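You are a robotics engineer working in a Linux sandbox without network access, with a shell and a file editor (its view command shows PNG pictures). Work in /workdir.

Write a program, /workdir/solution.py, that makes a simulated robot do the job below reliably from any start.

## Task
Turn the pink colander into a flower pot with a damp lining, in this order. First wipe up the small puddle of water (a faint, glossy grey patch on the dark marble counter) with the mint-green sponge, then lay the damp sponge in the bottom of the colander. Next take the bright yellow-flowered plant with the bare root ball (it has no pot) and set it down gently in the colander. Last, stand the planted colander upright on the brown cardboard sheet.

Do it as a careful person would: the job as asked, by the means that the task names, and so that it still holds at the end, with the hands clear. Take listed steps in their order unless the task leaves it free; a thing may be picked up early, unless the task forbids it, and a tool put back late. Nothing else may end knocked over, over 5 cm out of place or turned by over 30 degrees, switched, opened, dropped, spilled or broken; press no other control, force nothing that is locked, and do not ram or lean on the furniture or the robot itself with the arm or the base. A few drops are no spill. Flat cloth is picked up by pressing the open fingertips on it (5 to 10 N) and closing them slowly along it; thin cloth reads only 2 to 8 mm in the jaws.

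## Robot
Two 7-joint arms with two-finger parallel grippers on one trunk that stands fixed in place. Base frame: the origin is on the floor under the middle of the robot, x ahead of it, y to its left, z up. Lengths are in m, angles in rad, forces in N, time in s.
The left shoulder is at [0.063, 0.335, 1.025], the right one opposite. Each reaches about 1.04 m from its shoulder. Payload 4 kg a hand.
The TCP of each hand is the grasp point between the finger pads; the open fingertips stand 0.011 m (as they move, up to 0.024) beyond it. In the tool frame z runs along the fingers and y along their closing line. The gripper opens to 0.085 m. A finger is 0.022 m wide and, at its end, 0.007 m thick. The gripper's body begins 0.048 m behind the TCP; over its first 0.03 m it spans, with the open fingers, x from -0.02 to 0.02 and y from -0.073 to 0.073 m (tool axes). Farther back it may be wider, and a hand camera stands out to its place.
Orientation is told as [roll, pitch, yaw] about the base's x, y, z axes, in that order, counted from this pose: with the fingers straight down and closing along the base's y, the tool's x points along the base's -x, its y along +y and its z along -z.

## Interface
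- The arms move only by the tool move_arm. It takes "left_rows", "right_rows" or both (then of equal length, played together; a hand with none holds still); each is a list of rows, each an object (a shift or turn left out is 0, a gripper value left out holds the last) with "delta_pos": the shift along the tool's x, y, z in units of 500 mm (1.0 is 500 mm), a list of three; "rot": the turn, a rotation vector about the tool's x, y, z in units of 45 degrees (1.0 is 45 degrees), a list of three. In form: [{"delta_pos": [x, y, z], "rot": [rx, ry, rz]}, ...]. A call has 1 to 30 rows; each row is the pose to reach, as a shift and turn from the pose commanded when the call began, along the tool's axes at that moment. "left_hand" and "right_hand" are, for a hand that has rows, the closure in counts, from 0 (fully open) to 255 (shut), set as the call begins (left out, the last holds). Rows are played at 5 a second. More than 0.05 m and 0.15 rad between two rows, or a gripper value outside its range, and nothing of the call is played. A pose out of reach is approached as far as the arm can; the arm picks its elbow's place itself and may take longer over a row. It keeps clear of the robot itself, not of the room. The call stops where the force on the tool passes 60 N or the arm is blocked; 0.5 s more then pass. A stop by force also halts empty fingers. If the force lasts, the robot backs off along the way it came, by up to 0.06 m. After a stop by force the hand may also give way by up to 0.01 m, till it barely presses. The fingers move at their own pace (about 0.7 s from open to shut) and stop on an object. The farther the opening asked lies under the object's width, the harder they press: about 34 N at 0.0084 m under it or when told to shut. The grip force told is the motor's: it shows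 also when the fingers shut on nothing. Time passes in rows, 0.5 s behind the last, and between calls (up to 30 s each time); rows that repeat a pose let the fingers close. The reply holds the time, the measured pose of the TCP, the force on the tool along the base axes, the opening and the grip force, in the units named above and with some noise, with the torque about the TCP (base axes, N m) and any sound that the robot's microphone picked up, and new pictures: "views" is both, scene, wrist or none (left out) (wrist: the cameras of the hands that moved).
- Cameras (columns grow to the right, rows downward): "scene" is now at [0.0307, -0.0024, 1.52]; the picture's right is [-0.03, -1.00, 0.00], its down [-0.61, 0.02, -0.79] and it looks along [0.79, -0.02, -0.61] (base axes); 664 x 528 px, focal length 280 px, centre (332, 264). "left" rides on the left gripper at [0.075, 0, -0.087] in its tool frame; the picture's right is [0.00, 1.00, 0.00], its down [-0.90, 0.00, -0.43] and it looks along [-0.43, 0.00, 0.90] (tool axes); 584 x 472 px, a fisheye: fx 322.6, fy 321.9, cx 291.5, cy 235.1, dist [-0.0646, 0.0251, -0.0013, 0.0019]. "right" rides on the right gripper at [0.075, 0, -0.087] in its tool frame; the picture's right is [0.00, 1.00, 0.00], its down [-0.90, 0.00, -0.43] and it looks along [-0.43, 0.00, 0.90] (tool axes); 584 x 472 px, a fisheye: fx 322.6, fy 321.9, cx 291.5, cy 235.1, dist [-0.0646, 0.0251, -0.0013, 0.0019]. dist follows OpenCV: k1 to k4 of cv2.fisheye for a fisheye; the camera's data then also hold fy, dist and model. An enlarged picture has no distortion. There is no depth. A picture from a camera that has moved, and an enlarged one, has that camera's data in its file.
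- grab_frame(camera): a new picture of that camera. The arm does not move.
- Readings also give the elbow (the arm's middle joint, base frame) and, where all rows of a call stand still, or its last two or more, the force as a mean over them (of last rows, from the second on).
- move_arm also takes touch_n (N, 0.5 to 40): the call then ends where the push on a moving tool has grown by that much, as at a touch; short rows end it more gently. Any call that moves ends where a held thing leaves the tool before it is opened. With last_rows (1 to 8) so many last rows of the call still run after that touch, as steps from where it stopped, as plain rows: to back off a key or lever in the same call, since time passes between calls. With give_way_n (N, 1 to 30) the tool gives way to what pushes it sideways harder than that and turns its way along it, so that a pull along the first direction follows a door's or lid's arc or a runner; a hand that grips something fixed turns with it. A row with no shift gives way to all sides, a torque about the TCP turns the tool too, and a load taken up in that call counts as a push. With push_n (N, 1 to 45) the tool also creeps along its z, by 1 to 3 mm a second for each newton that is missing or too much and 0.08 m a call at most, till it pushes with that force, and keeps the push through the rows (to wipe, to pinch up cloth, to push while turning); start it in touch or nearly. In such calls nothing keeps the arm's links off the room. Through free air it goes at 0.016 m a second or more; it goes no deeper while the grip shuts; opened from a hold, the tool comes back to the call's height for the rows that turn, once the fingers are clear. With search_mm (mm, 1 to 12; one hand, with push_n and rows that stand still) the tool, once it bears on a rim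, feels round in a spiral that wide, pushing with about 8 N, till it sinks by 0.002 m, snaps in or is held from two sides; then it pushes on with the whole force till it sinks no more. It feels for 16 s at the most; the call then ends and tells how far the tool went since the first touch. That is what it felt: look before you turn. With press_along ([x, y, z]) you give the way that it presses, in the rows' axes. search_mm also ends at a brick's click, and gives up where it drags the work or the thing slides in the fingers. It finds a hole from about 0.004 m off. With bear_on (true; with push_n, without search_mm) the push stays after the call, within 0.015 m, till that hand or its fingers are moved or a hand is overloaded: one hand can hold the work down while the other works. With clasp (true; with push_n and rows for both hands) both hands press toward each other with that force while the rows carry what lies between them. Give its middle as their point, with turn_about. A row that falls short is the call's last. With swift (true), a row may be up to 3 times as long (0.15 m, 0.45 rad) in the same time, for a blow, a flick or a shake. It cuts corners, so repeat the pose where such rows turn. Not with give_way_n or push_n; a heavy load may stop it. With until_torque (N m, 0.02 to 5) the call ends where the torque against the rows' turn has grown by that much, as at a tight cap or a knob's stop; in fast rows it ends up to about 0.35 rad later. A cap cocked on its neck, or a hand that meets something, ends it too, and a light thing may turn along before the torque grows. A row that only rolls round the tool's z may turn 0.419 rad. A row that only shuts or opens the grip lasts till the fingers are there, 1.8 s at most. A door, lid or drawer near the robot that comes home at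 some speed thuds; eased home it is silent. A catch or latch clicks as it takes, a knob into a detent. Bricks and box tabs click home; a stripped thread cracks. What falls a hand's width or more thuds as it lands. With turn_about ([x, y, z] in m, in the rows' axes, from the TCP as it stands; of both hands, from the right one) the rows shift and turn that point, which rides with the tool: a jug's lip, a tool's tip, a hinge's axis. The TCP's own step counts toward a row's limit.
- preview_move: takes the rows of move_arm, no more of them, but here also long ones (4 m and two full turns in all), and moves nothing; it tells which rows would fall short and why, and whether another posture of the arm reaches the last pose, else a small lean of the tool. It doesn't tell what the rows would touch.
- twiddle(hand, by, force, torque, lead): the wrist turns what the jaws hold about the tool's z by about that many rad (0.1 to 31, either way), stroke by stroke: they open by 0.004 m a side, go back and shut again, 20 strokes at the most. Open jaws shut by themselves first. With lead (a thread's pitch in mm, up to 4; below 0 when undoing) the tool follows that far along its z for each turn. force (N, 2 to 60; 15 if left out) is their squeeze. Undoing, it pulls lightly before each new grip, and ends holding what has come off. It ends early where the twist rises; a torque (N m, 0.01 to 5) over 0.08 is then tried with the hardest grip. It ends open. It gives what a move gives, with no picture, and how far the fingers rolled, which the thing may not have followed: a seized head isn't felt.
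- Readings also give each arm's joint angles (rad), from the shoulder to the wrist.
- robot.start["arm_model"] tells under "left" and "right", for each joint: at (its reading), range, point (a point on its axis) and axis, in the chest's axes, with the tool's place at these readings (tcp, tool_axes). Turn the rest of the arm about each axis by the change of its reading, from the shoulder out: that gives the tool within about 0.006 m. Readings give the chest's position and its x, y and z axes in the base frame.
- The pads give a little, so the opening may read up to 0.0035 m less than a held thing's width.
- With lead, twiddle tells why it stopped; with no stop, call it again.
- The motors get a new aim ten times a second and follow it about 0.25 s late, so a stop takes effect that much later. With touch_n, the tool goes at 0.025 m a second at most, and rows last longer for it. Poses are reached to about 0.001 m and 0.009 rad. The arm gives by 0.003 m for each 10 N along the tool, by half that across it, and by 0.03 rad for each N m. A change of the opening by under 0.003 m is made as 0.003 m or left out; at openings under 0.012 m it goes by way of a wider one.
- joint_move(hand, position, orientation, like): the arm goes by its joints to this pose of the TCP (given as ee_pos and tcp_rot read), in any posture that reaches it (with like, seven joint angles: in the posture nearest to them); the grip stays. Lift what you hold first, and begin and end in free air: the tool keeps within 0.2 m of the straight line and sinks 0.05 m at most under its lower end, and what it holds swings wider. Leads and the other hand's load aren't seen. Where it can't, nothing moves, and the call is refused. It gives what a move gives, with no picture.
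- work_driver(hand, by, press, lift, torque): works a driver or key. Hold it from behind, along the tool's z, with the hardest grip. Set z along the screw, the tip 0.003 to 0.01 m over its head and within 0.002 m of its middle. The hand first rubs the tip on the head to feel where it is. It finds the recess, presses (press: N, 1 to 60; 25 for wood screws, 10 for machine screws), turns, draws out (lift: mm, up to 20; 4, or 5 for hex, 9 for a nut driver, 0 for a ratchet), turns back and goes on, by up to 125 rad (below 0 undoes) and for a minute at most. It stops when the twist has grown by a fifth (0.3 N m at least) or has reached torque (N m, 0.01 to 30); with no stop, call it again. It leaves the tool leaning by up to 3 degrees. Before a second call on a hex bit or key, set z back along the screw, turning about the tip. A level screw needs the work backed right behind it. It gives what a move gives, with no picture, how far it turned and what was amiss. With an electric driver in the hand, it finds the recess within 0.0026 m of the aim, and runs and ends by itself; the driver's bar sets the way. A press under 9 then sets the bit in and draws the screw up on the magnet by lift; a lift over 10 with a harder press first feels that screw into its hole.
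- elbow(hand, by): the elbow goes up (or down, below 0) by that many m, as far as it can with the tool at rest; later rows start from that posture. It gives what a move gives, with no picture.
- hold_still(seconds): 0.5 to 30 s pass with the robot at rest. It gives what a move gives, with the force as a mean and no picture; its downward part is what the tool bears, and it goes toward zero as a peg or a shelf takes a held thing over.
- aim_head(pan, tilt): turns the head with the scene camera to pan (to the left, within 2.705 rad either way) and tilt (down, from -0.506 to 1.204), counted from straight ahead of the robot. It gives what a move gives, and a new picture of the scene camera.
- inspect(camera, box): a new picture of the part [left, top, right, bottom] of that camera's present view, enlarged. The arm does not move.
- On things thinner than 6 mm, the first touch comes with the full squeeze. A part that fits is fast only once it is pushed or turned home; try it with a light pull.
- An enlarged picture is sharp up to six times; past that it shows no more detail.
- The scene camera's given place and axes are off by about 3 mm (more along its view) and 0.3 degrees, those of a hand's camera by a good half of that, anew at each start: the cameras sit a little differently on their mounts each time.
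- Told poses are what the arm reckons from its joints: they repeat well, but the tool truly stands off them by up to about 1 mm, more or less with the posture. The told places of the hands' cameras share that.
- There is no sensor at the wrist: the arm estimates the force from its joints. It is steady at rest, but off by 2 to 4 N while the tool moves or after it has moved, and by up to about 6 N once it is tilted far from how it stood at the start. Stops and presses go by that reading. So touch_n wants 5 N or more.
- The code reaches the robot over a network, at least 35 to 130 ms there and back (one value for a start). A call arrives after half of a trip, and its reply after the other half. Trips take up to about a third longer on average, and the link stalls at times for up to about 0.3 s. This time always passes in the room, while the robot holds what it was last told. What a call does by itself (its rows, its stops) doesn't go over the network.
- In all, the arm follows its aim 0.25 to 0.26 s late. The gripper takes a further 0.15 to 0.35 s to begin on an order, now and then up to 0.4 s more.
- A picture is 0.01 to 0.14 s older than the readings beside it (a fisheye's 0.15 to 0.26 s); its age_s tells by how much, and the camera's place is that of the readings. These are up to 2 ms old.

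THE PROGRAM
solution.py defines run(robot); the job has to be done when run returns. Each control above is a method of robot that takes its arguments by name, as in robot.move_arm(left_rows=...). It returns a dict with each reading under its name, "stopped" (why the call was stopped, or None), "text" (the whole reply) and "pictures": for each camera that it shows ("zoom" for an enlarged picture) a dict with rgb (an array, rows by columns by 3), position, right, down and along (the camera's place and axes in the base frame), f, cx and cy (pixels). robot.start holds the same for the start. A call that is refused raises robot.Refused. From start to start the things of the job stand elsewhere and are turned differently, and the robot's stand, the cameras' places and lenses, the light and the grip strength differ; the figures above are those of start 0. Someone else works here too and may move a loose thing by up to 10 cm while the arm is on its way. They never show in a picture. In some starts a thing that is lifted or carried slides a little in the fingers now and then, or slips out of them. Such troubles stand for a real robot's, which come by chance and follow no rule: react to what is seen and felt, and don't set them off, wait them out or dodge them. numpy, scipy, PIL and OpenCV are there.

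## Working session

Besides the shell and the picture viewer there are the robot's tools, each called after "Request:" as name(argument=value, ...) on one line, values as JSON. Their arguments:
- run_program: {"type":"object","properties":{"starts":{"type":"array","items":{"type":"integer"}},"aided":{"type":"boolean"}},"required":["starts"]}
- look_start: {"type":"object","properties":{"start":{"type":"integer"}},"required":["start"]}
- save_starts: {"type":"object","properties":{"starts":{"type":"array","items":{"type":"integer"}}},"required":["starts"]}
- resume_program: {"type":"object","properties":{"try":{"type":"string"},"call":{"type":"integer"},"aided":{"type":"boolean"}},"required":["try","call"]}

Start 0 reads:
t: 0.0
left_ee_pos: [0.3609, 0.1076, 1.2332]
left_tcp_rot: [0.0, -0.002, 0.002]
left_wrist_force: [0.0, 0.0, 0.0]
left_torque: [0.0, 0.0, 0.0]
left_grip_width: 0.0852
left_gripper_force: 0.1
left_joint angles: [0.571, 0.187, -0.087, 1.045, 0.017, 1.908, 2.491]
left_elbow: [0.128, 0.293, 1.438]
right_ee_pos: [0.3103, -0.2128, 1.2331]
right_tcp_rot: [0.0, 0.0, 0.0]
right_wrist_force: [0.0, 0.0, 0.0]
right_torque: [0.0, 0.0, 0.0]
right_grip_width: 0.0852
right_gripper_force: 0.1
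right_joint angles: [1.319, -0.106, 0.764, 1.328, 0.077, 1.89, 2.608]
right_elbow: [0.057, -0.37, 1.444]
chest position: [-0.0, -0.0002, 1.0249]
chest axes: [[1.0, 0.0, 0.0], [0.0, 1.0, 0.0], [0.0, 0.0, 1.0]]
head pan, tilt: [-0.028, 0.653]
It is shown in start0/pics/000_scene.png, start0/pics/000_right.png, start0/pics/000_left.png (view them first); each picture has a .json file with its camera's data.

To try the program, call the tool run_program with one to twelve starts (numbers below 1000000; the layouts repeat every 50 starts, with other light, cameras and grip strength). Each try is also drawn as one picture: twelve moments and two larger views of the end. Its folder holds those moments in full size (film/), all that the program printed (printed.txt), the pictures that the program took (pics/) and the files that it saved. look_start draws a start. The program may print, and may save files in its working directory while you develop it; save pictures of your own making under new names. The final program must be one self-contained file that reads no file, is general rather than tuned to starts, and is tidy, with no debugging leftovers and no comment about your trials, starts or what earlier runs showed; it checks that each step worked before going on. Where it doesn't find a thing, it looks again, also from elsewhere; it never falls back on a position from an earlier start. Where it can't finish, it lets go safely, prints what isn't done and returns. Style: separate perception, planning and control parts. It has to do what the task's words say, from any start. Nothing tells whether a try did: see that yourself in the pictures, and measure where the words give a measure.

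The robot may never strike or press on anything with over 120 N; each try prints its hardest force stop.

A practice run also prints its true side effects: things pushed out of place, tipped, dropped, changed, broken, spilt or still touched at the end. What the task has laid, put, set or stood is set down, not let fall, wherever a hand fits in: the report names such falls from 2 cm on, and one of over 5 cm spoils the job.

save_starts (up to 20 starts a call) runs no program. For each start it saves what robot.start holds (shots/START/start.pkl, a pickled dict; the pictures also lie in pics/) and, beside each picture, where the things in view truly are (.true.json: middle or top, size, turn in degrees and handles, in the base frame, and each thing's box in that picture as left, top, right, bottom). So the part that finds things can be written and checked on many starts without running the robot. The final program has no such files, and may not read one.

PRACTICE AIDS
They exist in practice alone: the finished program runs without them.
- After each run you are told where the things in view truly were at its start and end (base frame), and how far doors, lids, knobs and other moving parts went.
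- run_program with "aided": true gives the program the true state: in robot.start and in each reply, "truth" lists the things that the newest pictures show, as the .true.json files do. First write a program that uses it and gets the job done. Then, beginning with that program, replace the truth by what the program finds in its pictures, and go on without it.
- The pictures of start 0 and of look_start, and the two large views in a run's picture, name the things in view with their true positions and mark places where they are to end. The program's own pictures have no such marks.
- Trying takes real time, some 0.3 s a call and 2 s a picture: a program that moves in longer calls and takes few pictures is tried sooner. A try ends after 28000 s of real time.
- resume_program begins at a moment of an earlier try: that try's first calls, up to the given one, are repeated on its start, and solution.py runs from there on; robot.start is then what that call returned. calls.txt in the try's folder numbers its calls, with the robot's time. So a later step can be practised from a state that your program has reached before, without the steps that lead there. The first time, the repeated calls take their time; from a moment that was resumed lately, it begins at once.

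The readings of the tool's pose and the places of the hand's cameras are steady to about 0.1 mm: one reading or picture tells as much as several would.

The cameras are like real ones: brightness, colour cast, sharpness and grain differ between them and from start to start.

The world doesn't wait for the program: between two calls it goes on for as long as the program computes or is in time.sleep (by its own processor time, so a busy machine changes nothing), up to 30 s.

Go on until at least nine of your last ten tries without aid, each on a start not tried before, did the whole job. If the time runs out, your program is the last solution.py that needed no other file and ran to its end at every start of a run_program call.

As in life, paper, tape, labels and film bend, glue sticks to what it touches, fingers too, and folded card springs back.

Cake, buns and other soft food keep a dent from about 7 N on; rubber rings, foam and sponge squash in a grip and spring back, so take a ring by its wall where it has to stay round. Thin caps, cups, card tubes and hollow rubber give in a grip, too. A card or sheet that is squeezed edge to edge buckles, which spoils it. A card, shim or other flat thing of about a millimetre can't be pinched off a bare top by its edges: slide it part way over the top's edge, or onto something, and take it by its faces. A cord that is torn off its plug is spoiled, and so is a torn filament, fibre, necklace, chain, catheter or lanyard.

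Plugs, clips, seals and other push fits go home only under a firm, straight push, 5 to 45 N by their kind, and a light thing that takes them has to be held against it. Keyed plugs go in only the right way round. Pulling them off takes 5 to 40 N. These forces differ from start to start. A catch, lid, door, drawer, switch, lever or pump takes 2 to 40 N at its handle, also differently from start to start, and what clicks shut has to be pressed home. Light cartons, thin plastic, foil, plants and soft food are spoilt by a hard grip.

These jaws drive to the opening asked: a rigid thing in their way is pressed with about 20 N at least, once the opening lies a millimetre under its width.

```bash
cd /workdir; ls -laR . | head -50; nproc; free -g; python3 -c "import cv2, scipy, numpy; print(cv2.__version__, scipy.__version__, numpy.__version__)"; python3 --version; pip list 2>/dev/null
```

```text
.:
total 16
drwxr-xr-x  4 agent agent 4096 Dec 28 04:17 .
drwxr-xr-x 22 root  root  4096 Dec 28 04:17 ..
drwxr-xr-x  2 agent agent 4096 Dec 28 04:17 pics
drwxr-xr-x  3 agent agent 4096 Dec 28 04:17 start0

./pics:
total 8
drwxr-xr-x 2 agent agent 4096 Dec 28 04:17 .
drwxr-xr-x 4 agent agent 4096 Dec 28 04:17 ..

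./start0:
total 12
drwxr-xr-x 3 agent agent 4096 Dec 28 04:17 .
drwxr-xr-x 4 agent agent 4096 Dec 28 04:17 ..
drwxr-xr-x 2 agent agent 4096 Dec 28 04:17 pics

./start0/pics:
total 1248
drwxr-xr-x 2 agent agent   4096 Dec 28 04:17 .
drwxr-xr-x 3 agent agent   4096 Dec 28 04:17 ..
-rw-r--r-- 1 agent agent    271 Jan  1  1970 000_left.json
-rw-r--r-- 1 agent agent 367621 Jan  1  1970 000_left.png
-rw-r--r-- 1 agent agent    274 Jan  1  1970 000_right.json
-rw-r--r-- 1 agent agent 418816 Jan  1  1970 000_right.png
-rw-r--r-- 1 agent agent    197 Jan  1  1970 000_scene.json
-rw-r--r-- 1 agent agent 464562 Jan  1  1970 000_scene.png
2
               total        used        free      shared  buff/cache   available
Mem:               3           0           3           0           0           3
Swap:              0           0           0
4.12.0 1.16.1 2.3.5
Python 3.13.15
```

View /workdir/start0/pics/000_scene.png

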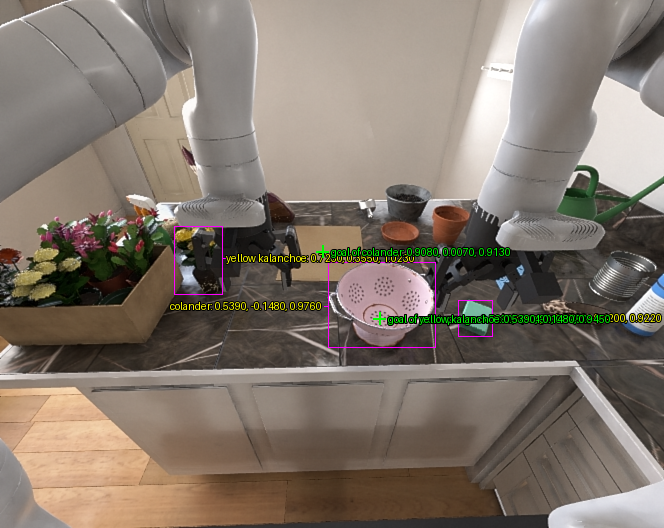

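View /workdir/start0/pics/000_right.png

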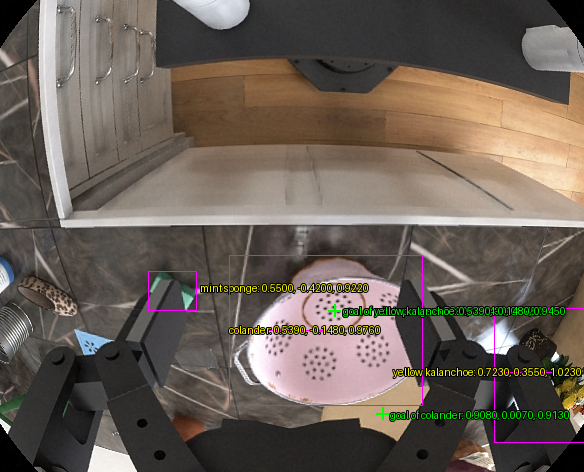

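View /workdir/start0/pics/000_left.png

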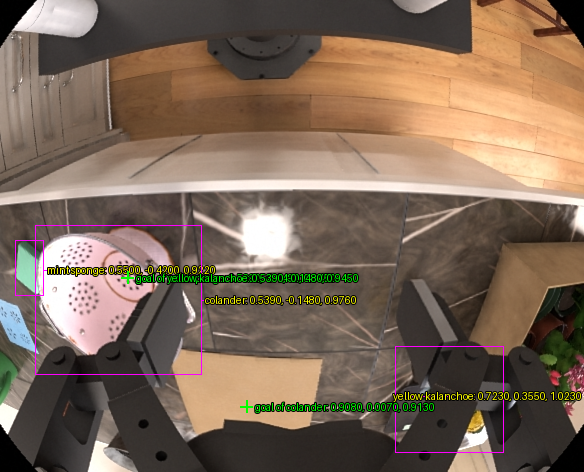

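Request:
save_starts(starts=[0,1,2,3,4,5,6,7,8,9,10,11,12,13,14,15,16,17,18,19])

```text
shots/0: start.pkl, pics/000_scene.true.json, pics/000_right.true.json, pics/000_left.true.json
shots/1: start.pkl, pics/000_scene.true.json, pics/000_right.true.json, pics/000_left.true.json
shots/2: start.pkl, pics/000_scene.true.json, pics/000_right.true.json, pics/000_left.true.json
shots/3: start.pkl, pics/000_scene.true.json, pics/000_right.true.json, pics/000_left.true.json
shots/4: start.pkl, pics/000_scene.true.json, pics/000_right.true.json, pics/000_left.true.json
shots/5: start.pkl, pics/000_scene.true.json, pics/000_right.true.json, pics/000_left.true.json
shots/6: start.pkl, pics/000_scene.true.json, pics/000_right.true.json, pics/000_left.true.json
shots/7: start.pkl, pics/000_scene.true.json, pics/000_right.true.json, pics/000_left.true.json
shots/8: start.pkl, pics/000_scene.true.json, pics/000_right.true.json, pics/000_left.true.json
shots/9: start.pkl, pics/000_scene.true.json, pics/000_right.true.json, pics/000_left.true.json
shots/10: start.pkl, pics/000_scene.true.json, pics/000_right.true.json, pics/000_left.true.json
shots/11: start.pkl, pics/000_scene.true.json, pics/000_right.true.json, pics/000_left.true.json
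shots/12: start.pkl, pics/000_scene.true.json, pics/000_right.true.json, pics/000_left.true.json
shots/13: start.pkl, pics/000_scene.true.json, pics/000_right.true.json, pics/000_left.true.json
shots/14: start.pkl, pics/000_scene.true.json, pics/000_right.true.json, pics/000_left.true.json
shots/15: start.pkl, pics/000_scene.true.json, pics/000_right.true.json, pics/000_left.true.json
shots/16: start.pkl, pics/000_scene.true.json, pics/000_right.true.json, pics/000_left.true.json
shots/17: start.pkl, pics/000_scene.true.json, pics/000_right.true.json, pics/000_left.true.json
shots/18: start.pkl, pics/000_scene.true.json, pics/000_right.true.json, pics/000_left.true.json
shots/19: start.pkl, pics/000_scene.true.json, pics/000_right.true.json, pics/000_left.true.json
```

```bash
cd /workdir; cat start0/pics/*.json; ls -R shots | head -40
```

```text
{"position": [0.2855, 0.1077, 1.3204], "right": [-0.0007, 1.0, -0.0012], "down": [0.901, 0.0012, 0.4339], "along": [0.434, -0.0008, -0.901], "f": 322.6, "cx": 291.5, "cy": 235.1, "fy": 321.9, "dist": [-0.0646, 0.0251, -0.0013, 0.0019], "model": "fisheye", "age_s": 0.208}{"position": [0.2351, -0.213, 1.3213], "right": [0.0005, 1.0, -0.0004], "down": [0.9019, -0.0003, 0.4319], "along": [0.4319, -0.0005, -0.9019], "f": 322.6, "cx": 291.5, "cy": 235.1, "fy": 321.9, "dist": [-0.0646, 0.0251, -0.0013, 0.0019], "model": "fisheye", "age_s": 0.175}{"position": [0.0307, -0.0024, 1.52], "right": [-0.0277, -0.9996, 0.0], "down": [-0.6075, 0.0168, -0.7941], "along": [0.7938, -0.022, -0.6077], "f": 279.6, "cx": 332.0, "cy": 264.0, "age_s": 0.024}shots:
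0
1
10
11
12
13
14
15
16
17
18
19
2
3
4
5
6
7
8
9

shots/0:
pics
start.pkl

shots/0/pics:
000_left.json
000_left.png
000_left.true.json
000_right.json
000_right.png
000_right.true.json
000_scene.json
000_scene.png
000_scene.true.json

shots/1:
pics
start.pkl
```

```bash
cd /workdir; for c in scene left right; do cat shots/0/pics/000_$c.true.json; echo; done; python3 -c "
import pickle
d=pickle.load(open('shots/0/start.pkl','rb'))
for k,v in d.items():
    if k=='pictures':
        for c,p in v.items(): print(c,{a:(b if a!='rgb' else b.shape) for a,b in p.items()})
    else: print(k,repr(v))
"
```

```text
{"time_s": 0.0, "things": [{"name": "mint sponge", "centre": [0.55, -0.42, 0.922], "corners": [[0.492, -0.419, 0.923], [0.571, -0.474, 0.921], [0.608, -0.421, 0.921], [0.529, -0.366, 0.921]], "top_z": 0.934, "box": [458, 300, 492, 336]}, {"name": "colander", "centre": [0.539, -0.148, 0.976], "size": [0.288, 0.241, 0.132], "yaw": -82.0, "tilt": 0, "foot_top_z": [0.91, 1.042], "handles": [[0.576, -0.279, 1.034], [0.502, -0.017, 1.034]], "box": [328, 262, 435, 347]}, {"name": "yellow kalanchoe", "centre": [0.723, 0.355, 1.023], "size": [0.104, 0.141, 0.225], "yaw": -126.0, "tilt": 0, "foot_top_z": [0.91, 1.135], "box": [174, 226, 222, 294]}, {"name": "spray card", "top": [0.908, 0.007, 0.913], "size": [0.2, 0.16], "yaw": 177.0}]}
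{"time_s": 0.0, "things": [{"name": "mint sponge", "centre": [0.55, -0.42, 0.922], "corners": [[0.492, -0.419, 0.923], [0.571, -0.474, 0.921], [0.608, -0.421, 0.921], [0.529, -0.366, 0.921]], "top_z": 0.934, "box": [15, 240, 43, 295]}, {"name": "colander", "centre": [0.539, -0.148, 0.976], "size": [0.288, 0.241, 0.132], "yaw": -82.0, "tilt": 0, "foot_top_z": [0.91, 1.042], "handles": [[0.576, -0.279, 1.034], [0.502, -0.017, 1.034]], "box": [35, 225, 201, 374]}, {"name": "yellow kalanchoe", "centre": [0.723, 0.355, 1.023], "size": [0.104, 0.141, 0.225], "yaw": -126.0, "tilt": 0, "foot_top_z": [0.91, 1.135], "box": [395, 346, 503, 452]}, {"name": "spray card", "top": [0.908, 0.007, 0.913], "size": [0.2, 0.16], "yaw": 177.0}]}
{"time_s": 0.0, "things": [{"name": "mint sponge", "centre": [0.55, -0.42, 0.922], "corners": [[0.492, -0.419, 0.923], [0.571, -0.474, 0.921], [0.608, -0.421, 0.921], [0.529, -0.366, 0.921]], "top_z": 0.934, "box": [148, 271, 196, 310]}, {"name": "colander", "centre": [0.539, -0.148, 0.976], "size": [0.288, 0.241, 0.132], "yaw": -82.0, "tilt": 0, "foot_top_z": [0.91, 1.042], "handles": [[0.576, -0.279, 1.034], [0.502, -0.017, 1.034]], "box": [229, 255, 422, 405]}, {"name": "yellow kalanchoe", "centre": [0.723, 0.355, 1.023], "size": [0.104, 0.141, 0.225], "yaw": -126.0, "tilt": 0, "foot_top_z": [0.91, 1.135], "box": [494, 308, 608, 442]}, {"name": "spray card", "top": [0.908, 0.007, 0.913], "size": [0.2, 0.16], "yaw": 177.0}]}
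stopped None
text 't: 0.0\nleft_ee_pos: [0.3609, 0.1076, 1.2332]\nleft_tcp_rot: [0.0, -0.002, 0.002]\nleft_wrist_force: [0.0, 0.0, 0.0]\nleft_torque: [0.0, 0.0, 0.0]\nleft_grip_width: 0.0852\nleft_gripper_force: 0.1\nleft_joint angles: [0.571, 0.187, -0.087, 1.045, 0.017, 1.908, 2.491]\nleft_elbow: [0.128, 0.293, 1.438]\nright_ee_pos: [0.3103, -0.2128, 1.2331]\nright_tcp_rot: [0.0, 0.0, 0.0]\nright_wrist_force: [0.0, 0.0, 0.0]\nright_torque: [0.0, 0.0, 0.0]\nright_grip_width: 0.0852\nright_gripper_force: 0.1\nright_joint angles: [1.319, -0.106, 0.764, 1.328, 0.077, 1.89, 2.608]\nright_elbow: [0.057, -0.37, 1.444]\nchest position: [-0.0, -0.0002, 1.0249]\nchest axes: [[1.0, 0.0, 0.0], [0.0, 1.0, 0.0], [0.0, 0.0, 1.0]]\nhead pan, tilt: [-0.028, 0.653]'
t 0.0
left_ee_pos [0.3609, 0.1076, 1.2332]
left_tcp_rot [0.0, -0.002, 0.002]
left_wrist_force [0.0, 0.0, 0.0]
left_torque [0.0, 0.0, 0.0]
left_grip_width 0.0852
left_gripper_force 0.1
left_joint angles [0.571, 0.187, -0.087, 1.045, 0.017, 1.908, 2.491]
left_elbow [0.128, 0.293, 1.438]
right_ee_pos [0.3103, -0.2128, 1.2331]
right_tcp_rot [0.0, 0.0, 0.0]
right_wrist_force [0.0, 0.0, 0.0]
right_torque [0.0, 0.0, 0.0]
right_grip_width 0.0852
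right_gripper_force 0.1
right_joint angles [1.319, -0.106, 0.764, 1.328, 0.077, 1.89, 2.608]
right_elbow [0.057, -0.37, 1.444]
chest position [-0.0, -0.0002, 1.0249]
chest axes [[1.0, 0.0, 0.0], [0.0, 1.0, 0.0], [0.0, 0.0, 1.0]]
head pan, tilt [-0.028, 0.653]
scene {'position': array([ 0.0307, -0.0024,  1.52  ]), 'right': array([-0.0277, -0.9996,  0.    ]), 'down': array([-0.6075,  0.0168, -0.7941]), 'along': array([ 0.7938, -0.022 , -0.6077]), 'f': 279.6, 'cx': 332.0, 'cy': 264.0, 'age_s': 0.024, 'rgb': (528, 664, 3)}
right {'position': array([ 0.2351, -0.213 ,  1.3213]), 'right': array([ 5.e-04,  1.e+00, -4.e-04]), 'down': array([ 9.019e-01, -3.000e-04,  4.319e-01]), 'along': array([ 4.319e-01, -5.000e-04, -9.019e-01]), 'f': 322.6, 'cx': 291.5, 'cy': 235.1, 'fy': 321.9, 'dist': array([-0.0646,  0.0251, -0.0013,  0.0019]), 'model': 'fisheye', 'age_s': 0.175, 'rgb': (472, 584, 3)}
left {'position': array([0.2855, 0.1077, 1.3204]), 'right': array([-7.0e-04,  1.0e+00, -1.2e-03]), 'down': array([0.901 , 0.0012, 0.4339]), 'along': array([ 4.34e-01, -8.00e-04, -9.01e-01]), 'f': 322.6, 'cx': 291.5, 'cy': 235.1, 'fy': 321.9, 'dist': array([-0.0646,  0.0251, -0.0013,  0.0019]), 'model': 'fisheye', 'age_s': 0.208, 'rgb': (472, 584, 3)}
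arm_model {'left': {'at': [0.57002, 0.18727, -0.08692, 1.04563, 0.0178, 1.90764, 2.49111], 'range': [[-3.05433, 3.05433], [-2.19911, 2.19911], [-3.05433, 3.05433], [0.03491, 2.53073], [-3.05433, 3.05433], [-2.04204, 2.04204], [-3.05433, 3.05433]], 'point': [[0.06, 0.33, -0.1284], [0.0629, 0.3345, 0.0], [0.0993, 0.3188, 0.2067], [0.1284, 0.2926, 0.4135], [0.2811, 0.1686, 0.4828], [0.3605, 0.108, 0.518], [0.3607, 0.1078, 0.3506]], 'axis': [[0.0, 0.0, -1.0], [0.5396, 0.8419, 0.0], [0.1567, -0.1005, 0.9825], [0.6093, 0.7927, -0.0162], [0.7511, -0.5706, 0.3321], [0.6047, 0.7964, 0.0006], [0.0017, -0.0006, -1.0]], 'slides': [False, False, False, False, False, False, False], 'tcp': [0.361, 0.1077, 0.2085], 'tool_axes': [[-1.0, -0.001, -0.0017], [-0.001, 1.0, -0.0006], [0.0017, -0.0006, -1.0]]}, 'right': {'at': [1.31999, -0.10559, 0.76498, 1.32785, 0.07645, 1.88949, 2.6077], 'range': [[-3.05433, 3.05433], [-2.19911, 2.19911], [-3.05433, 3.05433], [0.03491, 2.53073], [-3.05433, 3.05433], [-2.04204, 2.04204], [-3.05433, 3.05433]], 'point': [[0.06, -0.33, -0.1284], [0.0652, -0.3313, 0.0], [0.0659, -0.3544, 0.2092], [0.057, -0.3705, 0.4189], [0.2241, -0.2644, 0.4846], [0.3106, -0.2131, 0.5178], [0.3104, -0.2129, 0.3503]], 'axis': [[0.0, 0.0, 1.0], [-0.9687, 0.2481, 0.0], [0.0262, 0.1021, -0.9944], [-0.5279, 0.8461, 0.073], [-0.8176, -0.4832, -0.3131], [-0.5089, 0.8609, 0.0005], [0.0005, -0.0002, 1.0]], 'slides': [False, False, False, False, False, False, False], 'tcp': [0.3103, -0.2128, 0.2083], 'tool_axes': [[-1.0, 0.0, 0.0005], [0.0, 1.0, 0.0002], [-0.0005, 0.0002, -1.0]]}}
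```

Request:
save_starts(starts=[20,21,22,23,24,25,26,27,28,29])

```text
shots/20: start.pkl, pics/000_scene.true.json, pics/000_right.true.json, pics/000_left.true.json
shots/21: start.pkl, pics/000_scene.true.json, pics/000_right.true.json, pics/000_left.true.json
shots/22: start.pkl, pics/000_scene.true.json, pics/000_right.true.json, pics/000_left.true.json
shots/23: start.pkl, pics/000_scene.true.json, pics/000_right.true.json, pics/000_left.true.json
shots/24: start.pkl, pics/000_scene.true.json, pics/000_right.true.json, pics/000_left.true.json
shots/25: start.pkl, pics/000_scene.true.json, pics/000_right.true.json, pics/000_left.true.json
shots/26: start.pkl, pics/000_scene.true.json, pics/000_right.true.json, pics/000_left.true.json
shots/27: start.pkl, pics/000_scene.true.json, pics/000_right.true.json, pics/000_left.true.json
shots/28: start.pkl, pics/000_scene.true.json, pics/000_right.true.json, pics/000_left.true.json
shots/29: start.pkl, pics/000_scene.true.json, pics/000_right.true.json, pics/000_left.true.json
```

```bash
cd /workdir; mkdir -p work; cat > work/mont.py <<'E'
import pickle,json,numpy as np,cv2,sys
for g in range(0,30,6):
    ims=[]
    for s in range(g,g+6):
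        d=pickle.load(open(f'shots/{s}/start.pkl','rb'))
        im=d['pictures']['scene']['rgb'][130:430].copy()
        im=cv2.resize(im,None,fx=1.5,fy=1.5,interpolation=cv2.INTER_CUBIC)
        cv2.putText(im,str(s),(10,30),0,1,(255,0,0),2)
        ims.append(im)
    m=np.vstack([np.hstack(ims[i:i+2]) for i in range(0,6,2)])
    cv2.imwrite(f'work/m{g}.png',m[...,::-1])
for s in range(30):
    d=pickle.load(open(f'shots/{s}/start.pkl','rb'))
    T={}
    for c in ['scene','left','right']:
        for t in json.load(open(f'shots/{s}/pics/000_{c}.true.json'))['things']: T[t['name']]=t
    print(s, d['head pan, tilt'], d['left_ee_pos'], d['right_ee_pos'], d['chest position'], d['pictures']['scene']['f'], d['pictures']['scene']['position'])
    for n,t in T.items(): print('    ',{k:v for k,v in t.items() if k not in('box','corners','handles')})
E
python3 work/mont.py
```

```text
0 [-0.028, 0.653] [0.3609, 0.1076, 1.2332] [0.3103, -0.2128, 1.2331] [-0.0, -0.0002, 1.0249] 279.6 [ 0.0307 -0.0024  1.52  ]
     {'name': 'mint sponge', 'centre': [0.55, -0.42, 0.922], 'top_z': 0.934}
     {'name': 'colander', 'centre': [0.539, -0.148, 0.976], 'size': [0.288, 0.241, 0.132], 'yaw': -82.0, 'tilt': 0, 'foot_top_z': [0.91, 1.042]}
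     {'name': 'yellow kalanchoe', 'centre': [0.723, 0.355, 1.023], 'size': [0.104, 0.141, 0.225], 'yaw': -126.0, 'tilt': 0, 'foot_top_z': [0.91, 1.135]}
     {'name': 'spray card', 'top': [0.908, 0.007, 0.913], 'size': [0.2, 0.16], 'yaw': 177.0}
1 [0.15, 0.852] [0.356, 0.1201, 1.2336] [0.3477, -0.144, 1.2333] [-0.0001, 0.0001, 1.0246] 322.3 [0.0212 0.0117 1.5035]
     {'name': 'mint sponge', 'centre': [0.55, -0.37, 0.922], 'top_z': 0.934}
     {'name': 'colander', 'centre': [0.555, -0.087, 0.976], 'size': [0.288, 0.241, 0.132], 'yaw': -172.0, 'tilt': 0, 'foot_top_z': [0.91, 1.042]}
     {'name': 'yellow kalanchoe', 'centre': [0.505, 0.403, 1.023], 'size': [0.104, 0.141, 0.225], 'yaw': -51.0, 'tilt': 0, 'foot_top_z': [0.91, 1.135]}
     {'name': 'spray card', 'top': [0.921, 0.084, 0.913], 'size': [0.2, 0.16], 'yaw': -86.0}
2 [0.066, 0.796] [0.3413, 0.1585, 1.2336] [0.335, -0.1716, 1.2333] [-0.0, 0.0, 1.0248] 281.2 [0.0247 0.0053 1.508 ]
     {'name': 'mint sponge', 'centre': [0.5, -0.37, 0.922], 'top_z': 0.934}
     {'name': 'colander', 'centre': [0.442, -0.058, 0.976], 'size': [0.288, 0.241, 0.132], 'yaw': -89.0, 'tilt': 0, 'foot_top_z': [0.91, 1.042]}
     {'name': 'yellow kalanchoe', 'centre': [0.506, 0.363, 1.023], 'size': [0.104, 0.141, 0.225], 'yaw': 27.0, 'tilt': 0, 'foot_top_z': [0.91, 1.135]}
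     {'name': 'spray card', 'top': [0.848, 0.17, 0.913], 'size': [0.2, 0.16], 'yaw': 84.0}
3 [0.171, 0.902] [0.3404, 0.1608, 1.2334] [0.3543, -0.1268, 1.2337] [-0.0001, -0.0, 1.0249] 258.6 [0.0183 0.0129 1.4997]
     {'name': 'mint sponge', 'centre': [0.5, -0.32, 0.922], 'top_z': 0.934}
     {'name': 'colander', 'centre': [0.469, -0.054, 0.976], 'size': [0.288, 0.241, 0.132], 'yaw': -88.0, 'tilt': 0, 'foot_top_z': [0.91, 1.042]}
     {'name': 'yellow kalanchoe', 'centre': [0.429, 0.388, 1.023], 'size': [0.104, 0.141, 0.225], 'yaw': -101.0, 'tilt': 0, 'foot_top_z': [0.91, 1.135]}
     {'name': 'spray card', 'top': [0.825, 0.074, 0.913], 'size': [0.2, 0.16], 'yaw': 9.0}
4 [0.094, 0.675] [0.3282, 0.184, 1.2332] [0.3559, -0.1202, 1.2592] [-0.0001, 0.0002, 1.0247] 293.5 [0.0295 0.0081 1.518 ]
     {'name': 'mint sponge', 'centre': [0.55, -0.37, 0.922], 'top_z': 0.934}
     {'name': 'colander', 'centre': [0.507, 0.029, 0.976], 'size': [0.288, 0.241, 0.132], 'yaw': -81.0, 'tilt': 0, 'foot_top_z': [0.91, 1.042]}
     {'name': 'yellow kalanchoe', 'centre': [0.482, 0.351, 1.023], 'size': [0.104, 0.141, 0.225], 'yaw': -26.0, 'tilt': 0, 'foot_top_z': [0.91, 1.135]}
     {'name': 'spray card', 'top': [0.89, 0.2, 0.913], 'size': [0.2, 0.16], 'yaw': 173.0}
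5 [0.031, 0.663] [0.3717, 0.0593, 1.2336] [0.3189, -0.1996, 1.2333] [-0.0002, -0.0001, 1.0251] 259.1 [0.0303 0.0027 1.5191]
     {'name': 'mint sponge', 'centre': [0.55, -0.42, 0.922], 'top_z': 0.934}
     {'name': 'colander', 'centre': [0.557, -0.184, 0.976], 'size': [0.288, 0.241, 0.132], 'yaw': -3.0, 'tilt': 0, 'foot_top_z': [0.91, 1.042]}
     {'name': 'yellow kalanchoe', 'centre': [0.595, 0.334, 1.023], 'size': [0.104, 0.141, 0.225], 'yaw': 147.0, 'tilt': 0, 'foot_top_z': [0.91, 1.135]}
     {'name': 'spray card', 'top': [0.87, -0.038, 0.913], 'size': [0.2, 0.16], 'yaw': 90.0}
6 [0.108, 0.789] [0.3468, 0.1462, 1.233] [0.3252, -0.1887, 1.2565] [-0.0, 0.0001, 1.025] 297.5 [0.0247 0.0087 1.5085]
     {'name': 'mint sponge', 'centre': [0.55, -0.37, 0.922], 'top_z': 0.934}
     {'name': 'colander', 'centre': [0.534, -0.009, 0.976], 'size': [0.288, 0.241, 0.132], 'yaw': 72.0, 'tilt': 0, 'foot_top_z': [0.91, 1.042]}
     {'name': 'yellow kalanchoe', 'centre': [0.491, 0.309, 1.023], 'size': [0.104, 0.141, 0.225], 'yaw': 142.0, 'tilt': 0, 'foot_top_z': [0.91, 1.135]}
     {'name': 'spray card', 'top': [0.887, 0.015, 0.913], 'size': [0.2, 0.16], 'yaw': 94.0}
7 [0.021, 0.824] [0.3688, 0.0768, 1.233] [0.3224, -0.1948, 1.26] [-0.0, -0.0001, 1.0248] 306.0 [0.0235 0.0017 1.5059]
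     {'name': 'mint sponge', 'centre': [0.5, -0.42, 0.922], 'top_z': 0.934}
     {'name': 'colander', 'centre': [0.466, -0.1, 0.976], 'size': [0.288, 0.241, 0.132], 'yaw': 79.0, 'tilt': 0, 'foot_top_z': [0.91, 1.042]}
     {'name': 'yellow kalanchoe', 'centre': [0.419, 0.289, 1.023], 'size': [0.104, 0.141, 0.225], 'yaw': 53.0, 'tilt': 0, 'foot_top_z': [0.91, 1.135]}
     {'name': 'spray card', 'top': [0.851, 0.051, 0.913], 'size': [0.2, 0.16], 'yaw': 75.0}
8 [0.077, 0.909] [0.3497, 0.1388, 1.2333] [0.3525, -0.1311, 1.2334] [0.0001, -0.0001, 1.0248] 287.3 [0.0188 0.0057 1.4991]
     {'name': 'mint sponge', 'centre': [0.5, -0.37, 0.922], 'top_z': 0.934}
     {'name': 'colander', 'centre': [0.469, -0.07, 0.976], 'size': [0.288, 0.241, 0.132], 'yaw': -109.0, 'tilt': 0, 'foot_top_z': [0.91, 1.042]}
     {'name': 'yellow kalanchoe', 'centre': [0.634, 0.395, 1.023], 'size': [0.104, 0.141, 0.225], 'yaw': 108.0, 'tilt': 0, 'foot_top_z': [0.91, 1.135]}
     {'name': 'spray card', 'top': [0.86, 0.098, 0.913], 'size': [0.2, 0.16], 'yaw': -178.0}
9 [0.066, 0.721] [0.3602, 0.109, 1.2335] [0.3526, -0.1316, 1.2339] [-0.0, 0.0002, 1.0249] 306.9 [0.0279 0.0057 1.5142]
     {'name': 'mint sponge', 'centre': [0.5, -0.37, 0.922], 'top_z': 0.934}
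     {'name': 'colander', 'centre': [0.479, -0.059, 0.976], 'size': [0.288, 0.241, 0.132], 'yaw': -6.0, 'tilt': 0, 'foot_top_z': [0.91, 1.042]}
     {'name': 'yellow kalanchoe', 'centre': [0.571, 0.353, 1.023], 'size': [0.104, 0.141, 0.225], 'yaw': -32.0, 'tilt': 0, 'foot_top_z': [0.91, 1.135]}
     {'name': 'spray card', 'top': [0.851, 0.155, 0.913], 'size': [0.2, 0.16], 'yaw': -101.0}
10 [0.129, 0.887] [0.3394, 0.1621, 1.2332] [0.3585, -0.1134, 1.233] [-0.0001, -0.0, 1.0249] 299.2 [0.0196 0.0098 1.5008]
     {'name': 'mint sponge', 'centre': [0.5, -0.37, 0.922], 'top_z': 0.934}
     {'name': 'colander', 'centre': [0.478, 0.005, 0.976], 'size': [0.288, 0.241, 0.132], 'yaw': 77.0, 'tilt': 0, 'foot_top_z': [0.91, 1.042]}
     {'name': 'yellow kalanchoe', 'centre': [0.572, 0.413, 1.023], 'size': [0.104, 0.141, 0.225], 'yaw': 158.0, 'tilt': 0, 'foot_top_z': [0.91, 1.135]}
     {'name': 'spray card', 'top': [0.871, 0.134, 0.913], 'size': [0.2, 0.16], 'yaw': 98.0}
11 [0.251, 0.88] [0.3322, 0.1764, 1.2333] [0.3687, -0.0744, 1.2344] [0.0001, 0.0, 1.0246] 249.5 [0.0182 0.019  1.5013]
     {'name': 'mint sponge', 'centre': [0.45, -0.32, 0.922], 'top_z': 0.934}
     {'name': 'colander', 'centre': [0.419, 0.065, 0.976], 'size': [0.288, 0.241, 0.132], 'yaw': 91.0, 'tilt': 0, 'foot_top_z': [0.91, 1.042]}
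     {'name': 'yellow kalanchoe', 'centre': [0.414, 0.423, 1.023], 'size': [0.104, 0.141, 0.225], 'yaw': 68.0, 'tilt': 0, 'foot_top_z': [0.91, 1.135]}
     {'name': 'spray card', 'top': [0.808, 0.089, 0.913], 'size': [0.2, 0.16], 'yaw': 1.0}
12 [0.119, 0.78] [0.3396, 0.1629, 1.2331] [0.3535, -0.1283, 1.2333] [0.0002, 0.0002, 1.0248] 282.1 [0.0249 0.0097 1.5092]
     {'name': 'mint sponge', 'centre': [0.45, -0.37, 0.922], 'top_z': 0.934}
     {'name': 'colander', 'centre': [0.428, 0.026, 0.976], 'size': [0.288, 0.241, 0.132], 'yaw': 77.0, 'tilt': 0, 'foot_top_z': [0.91, 1.042]}
     {'name': 'yellow kalanchoe', 'centre': [0.507, 0.42, 1.023], 'size': [0.104, 0.141, 0.225], 'yaw': -108.0, 'tilt': 0, 'foot_top_z': [0.91, 1.135]}
     {'name': 'spray card', 'top': [0.805, 0.102, 0.913], 'size': [0.2, 0.16], 'yaw': 91.0}
13 [0.065, 0.899] [0.3418, 0.157, 1.2333] [0.3393, -0.1634, 1.233] [-0.0001, -0.0001, 1.0249] 252.0 [0.0195 0.0048 1.4999]
     {'name': 'mint sponge', 'centre': [0.55, -0.32, 0.922], 'top_z': 0.934}
     {'name': 'colander', 'centre': [0.548, -0.013, 0.976], 'size': [0.288, 0.241, 0.132], 'yaw': 23.0, 'tilt': 0, 'foot_top_z': [0.91, 1.042]}
     {'name': 'yellow kalanchoe', 'centre': [0.536, 0.235, 1.023], 'size': [0.104, 0.141, 0.225], 'yaw': -89.0, 'tilt': 0, 'foot_top_z': [0.91, 1.135]}
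     {'name': 'spray card', 'top': [0.907, 0.02, 0.913], 'size': [0.2, 0.16], 'yaw': 90.0}
14 [0.253, 0.726] [0.3425, 0.1546, 1.2335] [0.3566, -0.1188, 1.2332] [-0.0001, -0.0001, 1.0248] 307.7 [0.0252 0.0211 1.5137]
     {'name': 'mint sponge', 'centre': [0.5, -0.32, 0.922], 'top_z': 0.934}
     {'name': 'colander', 'centre': [0.487, -0.079, 0.976], 'size': [0.288, 0.241, 0.132], 'yaw': 85.0, 'tilt': 0, 'foot_top_z': [0.91, 1.042]}
     {'name': 'yellow kalanchoe', 'centre': [0.409, 0.478, 1.023], 'size': [0.104, 0.141, 0.225], 'yaw': -165.0, 'tilt': 0, 'foot_top_z': [0.91, 1.135]}
     {'name': 'spray card', 'top': [0.835, 0.145, 0.913], 'size': [0.2, 0.16], 'yaw': -77.0}
15 [0.122, 0.826] [0.3338, 0.1751, 1.2329] [0.36, -0.1088, 1.2327] [0.0001, 0.0, 1.0248] 250.3 [0.0228 0.0096 1.5056]
     {'name': 'mint sponge', 'centre': [0.45, -0.37, 0.922], 'top_z': 0.934}
     {'name': 'colander', 'centre': [0.428, 0.021, 0.976], 'size': [0.288, 0.241, 0.132], 'yaw': 77.0, 'tilt': 0, 'foot_top_z': [0.91, 1.042]}
     {'name': 'yellow kalanchoe', 'centre': [0.43, 0.4, 1.023], 'size': [0.104, 0.141, 0.225], 'yaw': -87.0, 'tilt': 0, 'foot_top_z': [0.91, 1.135]}
     {'name': 'spray card', 'top': [0.765, 0.117, 0.913], 'size': [0.2, 0.16], 'yaw': -95.0}
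16 [0.185, 0.916] [0.3418, 0.1575, 1.2332] [0.3454, -0.1491, 1.2331] [0.0001, 0.0001, 1.0247] 290.8 [0.0174 0.0137 1.4987]
     {'name': 'mint sponge', 'centre': [0.5, -0.37, 0.922], 'top_z': 0.934}
     {'name': 'colander', 'centre': [0.465, -0.056, 0.976], 'size': [0.288, 0.241, 0.132], 'yaw': -105.0, 'tilt': 0, 'foot_top_z': [0.91, 1.042]}
     {'name': 'yellow kalanchoe', 'centre': [0.422, 0.398, 1.023], 'size': [0.104, 0.141, 0.225], 'yaw': 50.0, 'tilt': 0, 'foot_top_z': [0.91, 1.135]}
     {'name': 'spray card', 'top': [0.831, 0.055, 0.913], 'size': [0.2, 0.16], 'yaw': -88.0}
17 [-0.031, 0.876] [0.3569, 0.1176, 1.2339] [0.3318, -0.1766, 1.2329] [-0.0001, -0.0001, 1.0248] 321.9 [ 0.0207 -0.0024  1.5016]
     {'name': 'mint sponge', 'centre': [0.5, -0.37, 0.922], 'top_z': 0.934}
     {'name': 'colander', 'centre': [0.508, -0.095, 0.976], 'size': [0.288, 0.241, 0.132], 'yaw': 166.0, 'tilt': 0, 'foot_top_z': [0.91, 1.042]}
     {'name': 'yellow kalanchoe', 'centre': [0.615, 0.206, 1.023], 'size': [0.104, 0.141, 0.225], 'yaw': 153.0, 'tilt': 0, 'foot_top_z': [0.91, 1.135]}
     {'name': 'spray card', 'top': [0.888, -0.088, 0.913], 'size': [0.2, 0.16], 'yaw': -93.0}
18 [0.002, 0.677] [0.3704, 0.0659, 1.2333] [0.342, -0.1564, 1.2335] [-0.0002, -0.0, 1.0249] 299.3 [2.9900e-02 2.0000e-04 1.5179e+00]
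     {'name': 'mint sponge', 'centre': [0.55, -0.42, 0.922], 'top_z': 0.934}
     {'name': 'colander', 'centre': [0.547, -0.077, 0.976], 'size': [0.288, 0.241, 0.132], 'yaw': 151.0, 'tilt': 0, 'foot_top_z': [0.91, 1.042]}
     {'name': 'yellow kalanchoe', 'centre': [0.636, 0.266, 1.023], 'size': [0.104, 0.141, 0.225], 'yaw': 31.0, 'tilt': 0, 'foot_top_z': [0.91, 1.135]}
     {'name': 'spray card', 'top': [0.921, -0.06, 0.913], 'size': [0.2, 0.16], 'yaw': 81.0}
19 [0.126, 0.939] [0.3492, 0.141, 1.2331] [0.3334, -0.1736, 1.2329] [-0.0001, -0.0001, 1.0248] 282.5 [0.0167 0.0092 1.497 ]
     {'name': 'mint sponge', 'centre': [0.45, -0.32, 0.922], 'top_z': 0.934}
     {'name': 'colander', 'centre': [0.431, -0.03, 0.976], 'size': [0.288, 0.241, 0.132], 'yaw': -2.0, 'tilt': 0, 'foot_top_z': [0.91, 1.042]}
     {'name': 'yellow kalanchoe', 'centre': [0.418, 0.349, 1.023], 'size': [0.104, 0.141, 0.225], 'yaw': -18.0, 'tilt': 0, 'foot_top_z': [0.91, 1.135]}
     {'name': 'spray card', 'top': [0.8, 0.093, 0.913], 'size': [0.2, 0.16], 'yaw': 4.0}
20 [0.098, 0.813] [0.3292, 0.1804, 1.2337] [0.3463, -0.1452, 1.2327] [0.0, 0.0001, 1.0249] 318.0 [0.0236 0.0078 1.5065]
     {'name': 'mint sponge', 'centre': [0.5, -0.32, 0.922], 'top_z': 0.934}
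     {'name': 'colander', 'centre': [0.477, 0.022, 0.976], 'size': [0.288, 0.241, 0.132], 'yaw': 170.0, 'tilt': 0, 'foot_top_z': [0.91, 1.042]}
     {'name': 'yellow kalanchoe', 'centre': [0.61, 0.364, 1.023], 'size': [0.104, 0.141, 0.225], 'yaw': -145.0, 'tilt': 0, 'foot_top_z': [0.91, 1.135]}
     {'name': 'spray card', 'top': [0.876, 0.121, 0.913], 'size': [0.2, 0.16], 'yaw': -84.0}
21 [0.155, 0.843] [0.3576, 0.1165, 1.2333] [0.3401, -0.161, 1.2337] [-0.0, 0.0001, 1.0248] 335.9 [0.022  0.0123 1.5038]
     {'name': 'mint sponge', 'centre': [0.5, -0.37, 0.922], 'top_z': 0.934}
     {'name': 'colander', 'centre': [0.476, 0.017, 0.976], 'size': [0.288, 0.241, 0.132], 'yaw': 15.0, 'tilt': 0, 'foot_top_z': [0.91, 1.042]}
     {'name': 'yellow kalanchoe', 'centre': [0.419, 0.415, 1.023], 'size': [0.104, 0.141, 0.225], 'yaw': 110.0, 'tilt': 0, 'foot_top_z': [0.91, 1.135]}
     {'name': 'spray card', 'top': [0.875, -0.003, 0.913], 'size': [0.2, 0.16], 'yaw': -82.0}
22 [0.079, 0.796] [0.3154, 0.2058, 1.2335] [0.3571, -0.118, 1.2332] [0.0, 0.0, 1.0248] 340.5 [0.0245 0.0063 1.508 ]
     {'name': 'mint sponge', 'centre': [0.45, -0.32, 0.922], 'top_z': 0.934}
     {'name': 'colander', 'centre': [0.412, 0.079, 0.976], 'size': [0.288, 0.241, 0.132], 'yaw': 86.0, 'tilt': 0, 'foot_top_z': [0.91, 1.042]}
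     {'name': 'yellow kalanchoe', 'centre': [0.594, 0.372, 1.023], 'size': [0.104, 0.141, 0.225], 'yaw': -55.0, 'tilt': 0, 'foot_top_z': [0.91, 1.135]}
     {'name': 'spray card', 'top': [0.805, 0.046, 0.913], 'size': [0.2, 0.16], 'yaw': -83.0}
23 [0.068, 0.895] [0.3604, 0.1081, 1.233] [0.3252, -0.1888, 1.2332] [-0.0001, -0.0, 1.0248] 272.7 [0.0195 0.0051 1.5002]
     {'name': 'mint sponge', 'centre': [0.45, -0.42, 0.922], 'top_z': 0.934}
     {'name': 'colander', 'centre': [0.454, -0.042, 0.976], 'size': [0.288, 0.241, 0.132], 'yaw': 84.0, 'tilt': 0, 'foot_top_z': [0.91, 1.042]}
     {'name': 'yellow kalanchoe', 'centre': [0.365, 0.316, 1.023], 'size': [0.104, 0.141, 0.225], 'yaw': 111.0, 'tilt': 0, 'foot_top_z': [0.91, 1.135]}
     {'name': 'spray card', 'top': [0.809, -0.031, 0.913], 'size': [0.2, 0.16], 'yaw': 88.0}
24 [0.035, 0.714] [0.3615, 0.1026, 1.2336] [0.3452, -0.1498, 1.2334] [-0.0001, 0.0001, 1.0249] 331.9 [0.0283 0.0029 1.5148]
     {'name': 'mint sponge', 'centre': [0.5, -0.37, 0.922], 'top_z': 0.934}
     {'name': 'colander', 'centre': [0.513, -0.061, 0.976], 'size': [0.288, 0.241, 0.132], 'yaw': 20.0, 'tilt': 0, 'foot_top_z': [0.91, 1.042]}
     {'name': 'yellow kalanchoe', 'centre': [0.632, 0.379, 1.023], 'size': [0.104, 0.141, 0.225], 'yaw': 17.0, 'tilt': 0, 'foot_top_z': [0.91, 1.135]}
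     {'name': 'spray card', 'top': [0.882, -0.101, 0.913], 'size': [0.2, 0.16], 'yaw': 89.0}
25 [0.087, 0.904] [0.3501, 0.1379, 1.233] [0.3438, -0.1533, 1.2659] [0.0002, 0.0001, 1.0246] 259.0 [0.019  0.0066 1.4995]
     {'name': 'mint sponge', 'centre': [0.45, -0.37, 0.922], 'top_z': 0.934}
     {'name': 'colander', 'centre': [0.402, -0.074, 0.976], 'size': [0.288, 0.241, 0.132], 'yaw': 94.0, 'tilt': 0, 'foot_top_z': [0.91, 1.042]}
     {'name': 'yellow kalanchoe', 'centre': [0.501, 0.379, 1.023], 'size': [0.104, 0.141, 0.225], 'yaw': 42.0, 'tilt': 0, 'foot_top_z': [0.91, 1.135]}
     {'name': 'spray card', 'top': [0.811, 0.11, 0.913], 'size': [0.2, 0.16], 'yaw': 77.0}
26 [0.065, 0.768] [0.3689, 0.0751, 1.2332] [0.3313, -0.1785, 1.2329] [0.0001, -0.0001, 1.0249] 256.3 [0.026  0.0053 1.5103]
     {'name': 'mint sponge', 'centre': [0.45, -0.42, 0.922], 'top_z': 0.934}
     {'name': 'colander', 'centre': [0.455, -0.087, 0.976], 'size': [0.288, 0.241, 0.132], 'yaw': 26.0, 'tilt': 0, 'foot_top_z': [0.91, 1.042]}
     {'name': 'yellow kalanchoe', 'centre': [0.43, 0.361, 1.023], 'size': [0.104, 0.141, 0.225], 'yaw': 41.0, 'tilt': 0, 'foot_top_z': [0.91, 1.135]}
     {'name': 'spray card', 'top': [0.823, -0.08, 0.913], 'size': [0.2, 0.16], 'yaw': 90.0}
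27 [0.093, 0.866] [0.3315, 0.1781, 1.2337] [0.3387, -0.1656, 1.2332] [0.0001, 0.0, 1.0249] 333.8 [0.0211 0.0071 1.5025]
     {'name': 'mint sponge', 'centre': [0.5, -0.37, 0.922], 'top_z': 0.934}
     {'name': 'colander', 'centre': [0.478, 0.022, 0.976], 'size': [0.288, 0.241, 0.132], 'yaw': 77.0, 'tilt': 0, 'foot_top_z': [0.91, 1.042]}
     {'name': 'yellow kalanchoe', 'centre': [0.6, 0.451, 1.023], 'size': [0.104, 0.141, 0.225], 'yaw': 97.0, 'tilt': 0, 'foot_top_z': [0.91, 1.135]}
     {'name': 'spray card', 'top': [0.832, 0.019, 0.913], 'size': [0.2, 0.16], 'yaw': 83.0}
28 [0.045, 0.768] [0.3586, 0.1136, 1.2334] [0.3301, -0.1805, 1.2333] [0.0003, -0.0001, 1.0251] 257.6 [0.026  0.0037 1.5103]
     {'name': 'mint sponge', 'centre': [0.55, -0.37, 0.922], 'top_z': 0.934}
     {'name': 'colander', 'centre': [0.537, -0.025, 0.976], 'size': [0.288, 0.241, 0.132], 'yaw': -179.0, 'tilt': 0, 'foot_top_z': [0.91, 1.042]}
     {'name': 'yellow kalanchoe', 'centre': [0.562, 0.35, 1.023], 'size': [0.104, 0.141, 0.225], 'yaw': 149.0, 'tilt': 0, 'foot_top_z': [0.91, 1.135]}
     {'name': 'spray card', 'top': [0.909, 0.079, 0.913], 'size': [0.2, 0.16], 'yaw': -92.0}
29 [0.003, 0.894] [0.3698, 0.0692, 1.233] [0.338, -0.1648, 1.2332] [-0.0002, 0.0, 1.025] 328.0 [1.9900e-02 3.0000e-04 1.5003e+00]
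     {'name': 'mint sponge', 'centre': [0.45, -0.42, 0.922], 'top_z': 0.934}
     {'name': 'colander', 'centre': [0.42, -0.087, 0.976], 'size': [0.288, 0.241, 0.132], 'yaw': -75.0, 'tilt': 0, 'foot_top_z': [0.91, 1.042]}
     {'name': 'yellow kalanchoe', 'centre': [0.496, 0.354, 1.023], 'size': [0.104, 0.141, 0.225], 'yaw': -97.0, 'tilt': 0, 'foot_top_z': [0.91, 1.135]}
     {'name': 'spray card', 'top': [0.776, -0.049, 0.913], 'size': [0.2, 0.16], 'yaw': -78.0}
```

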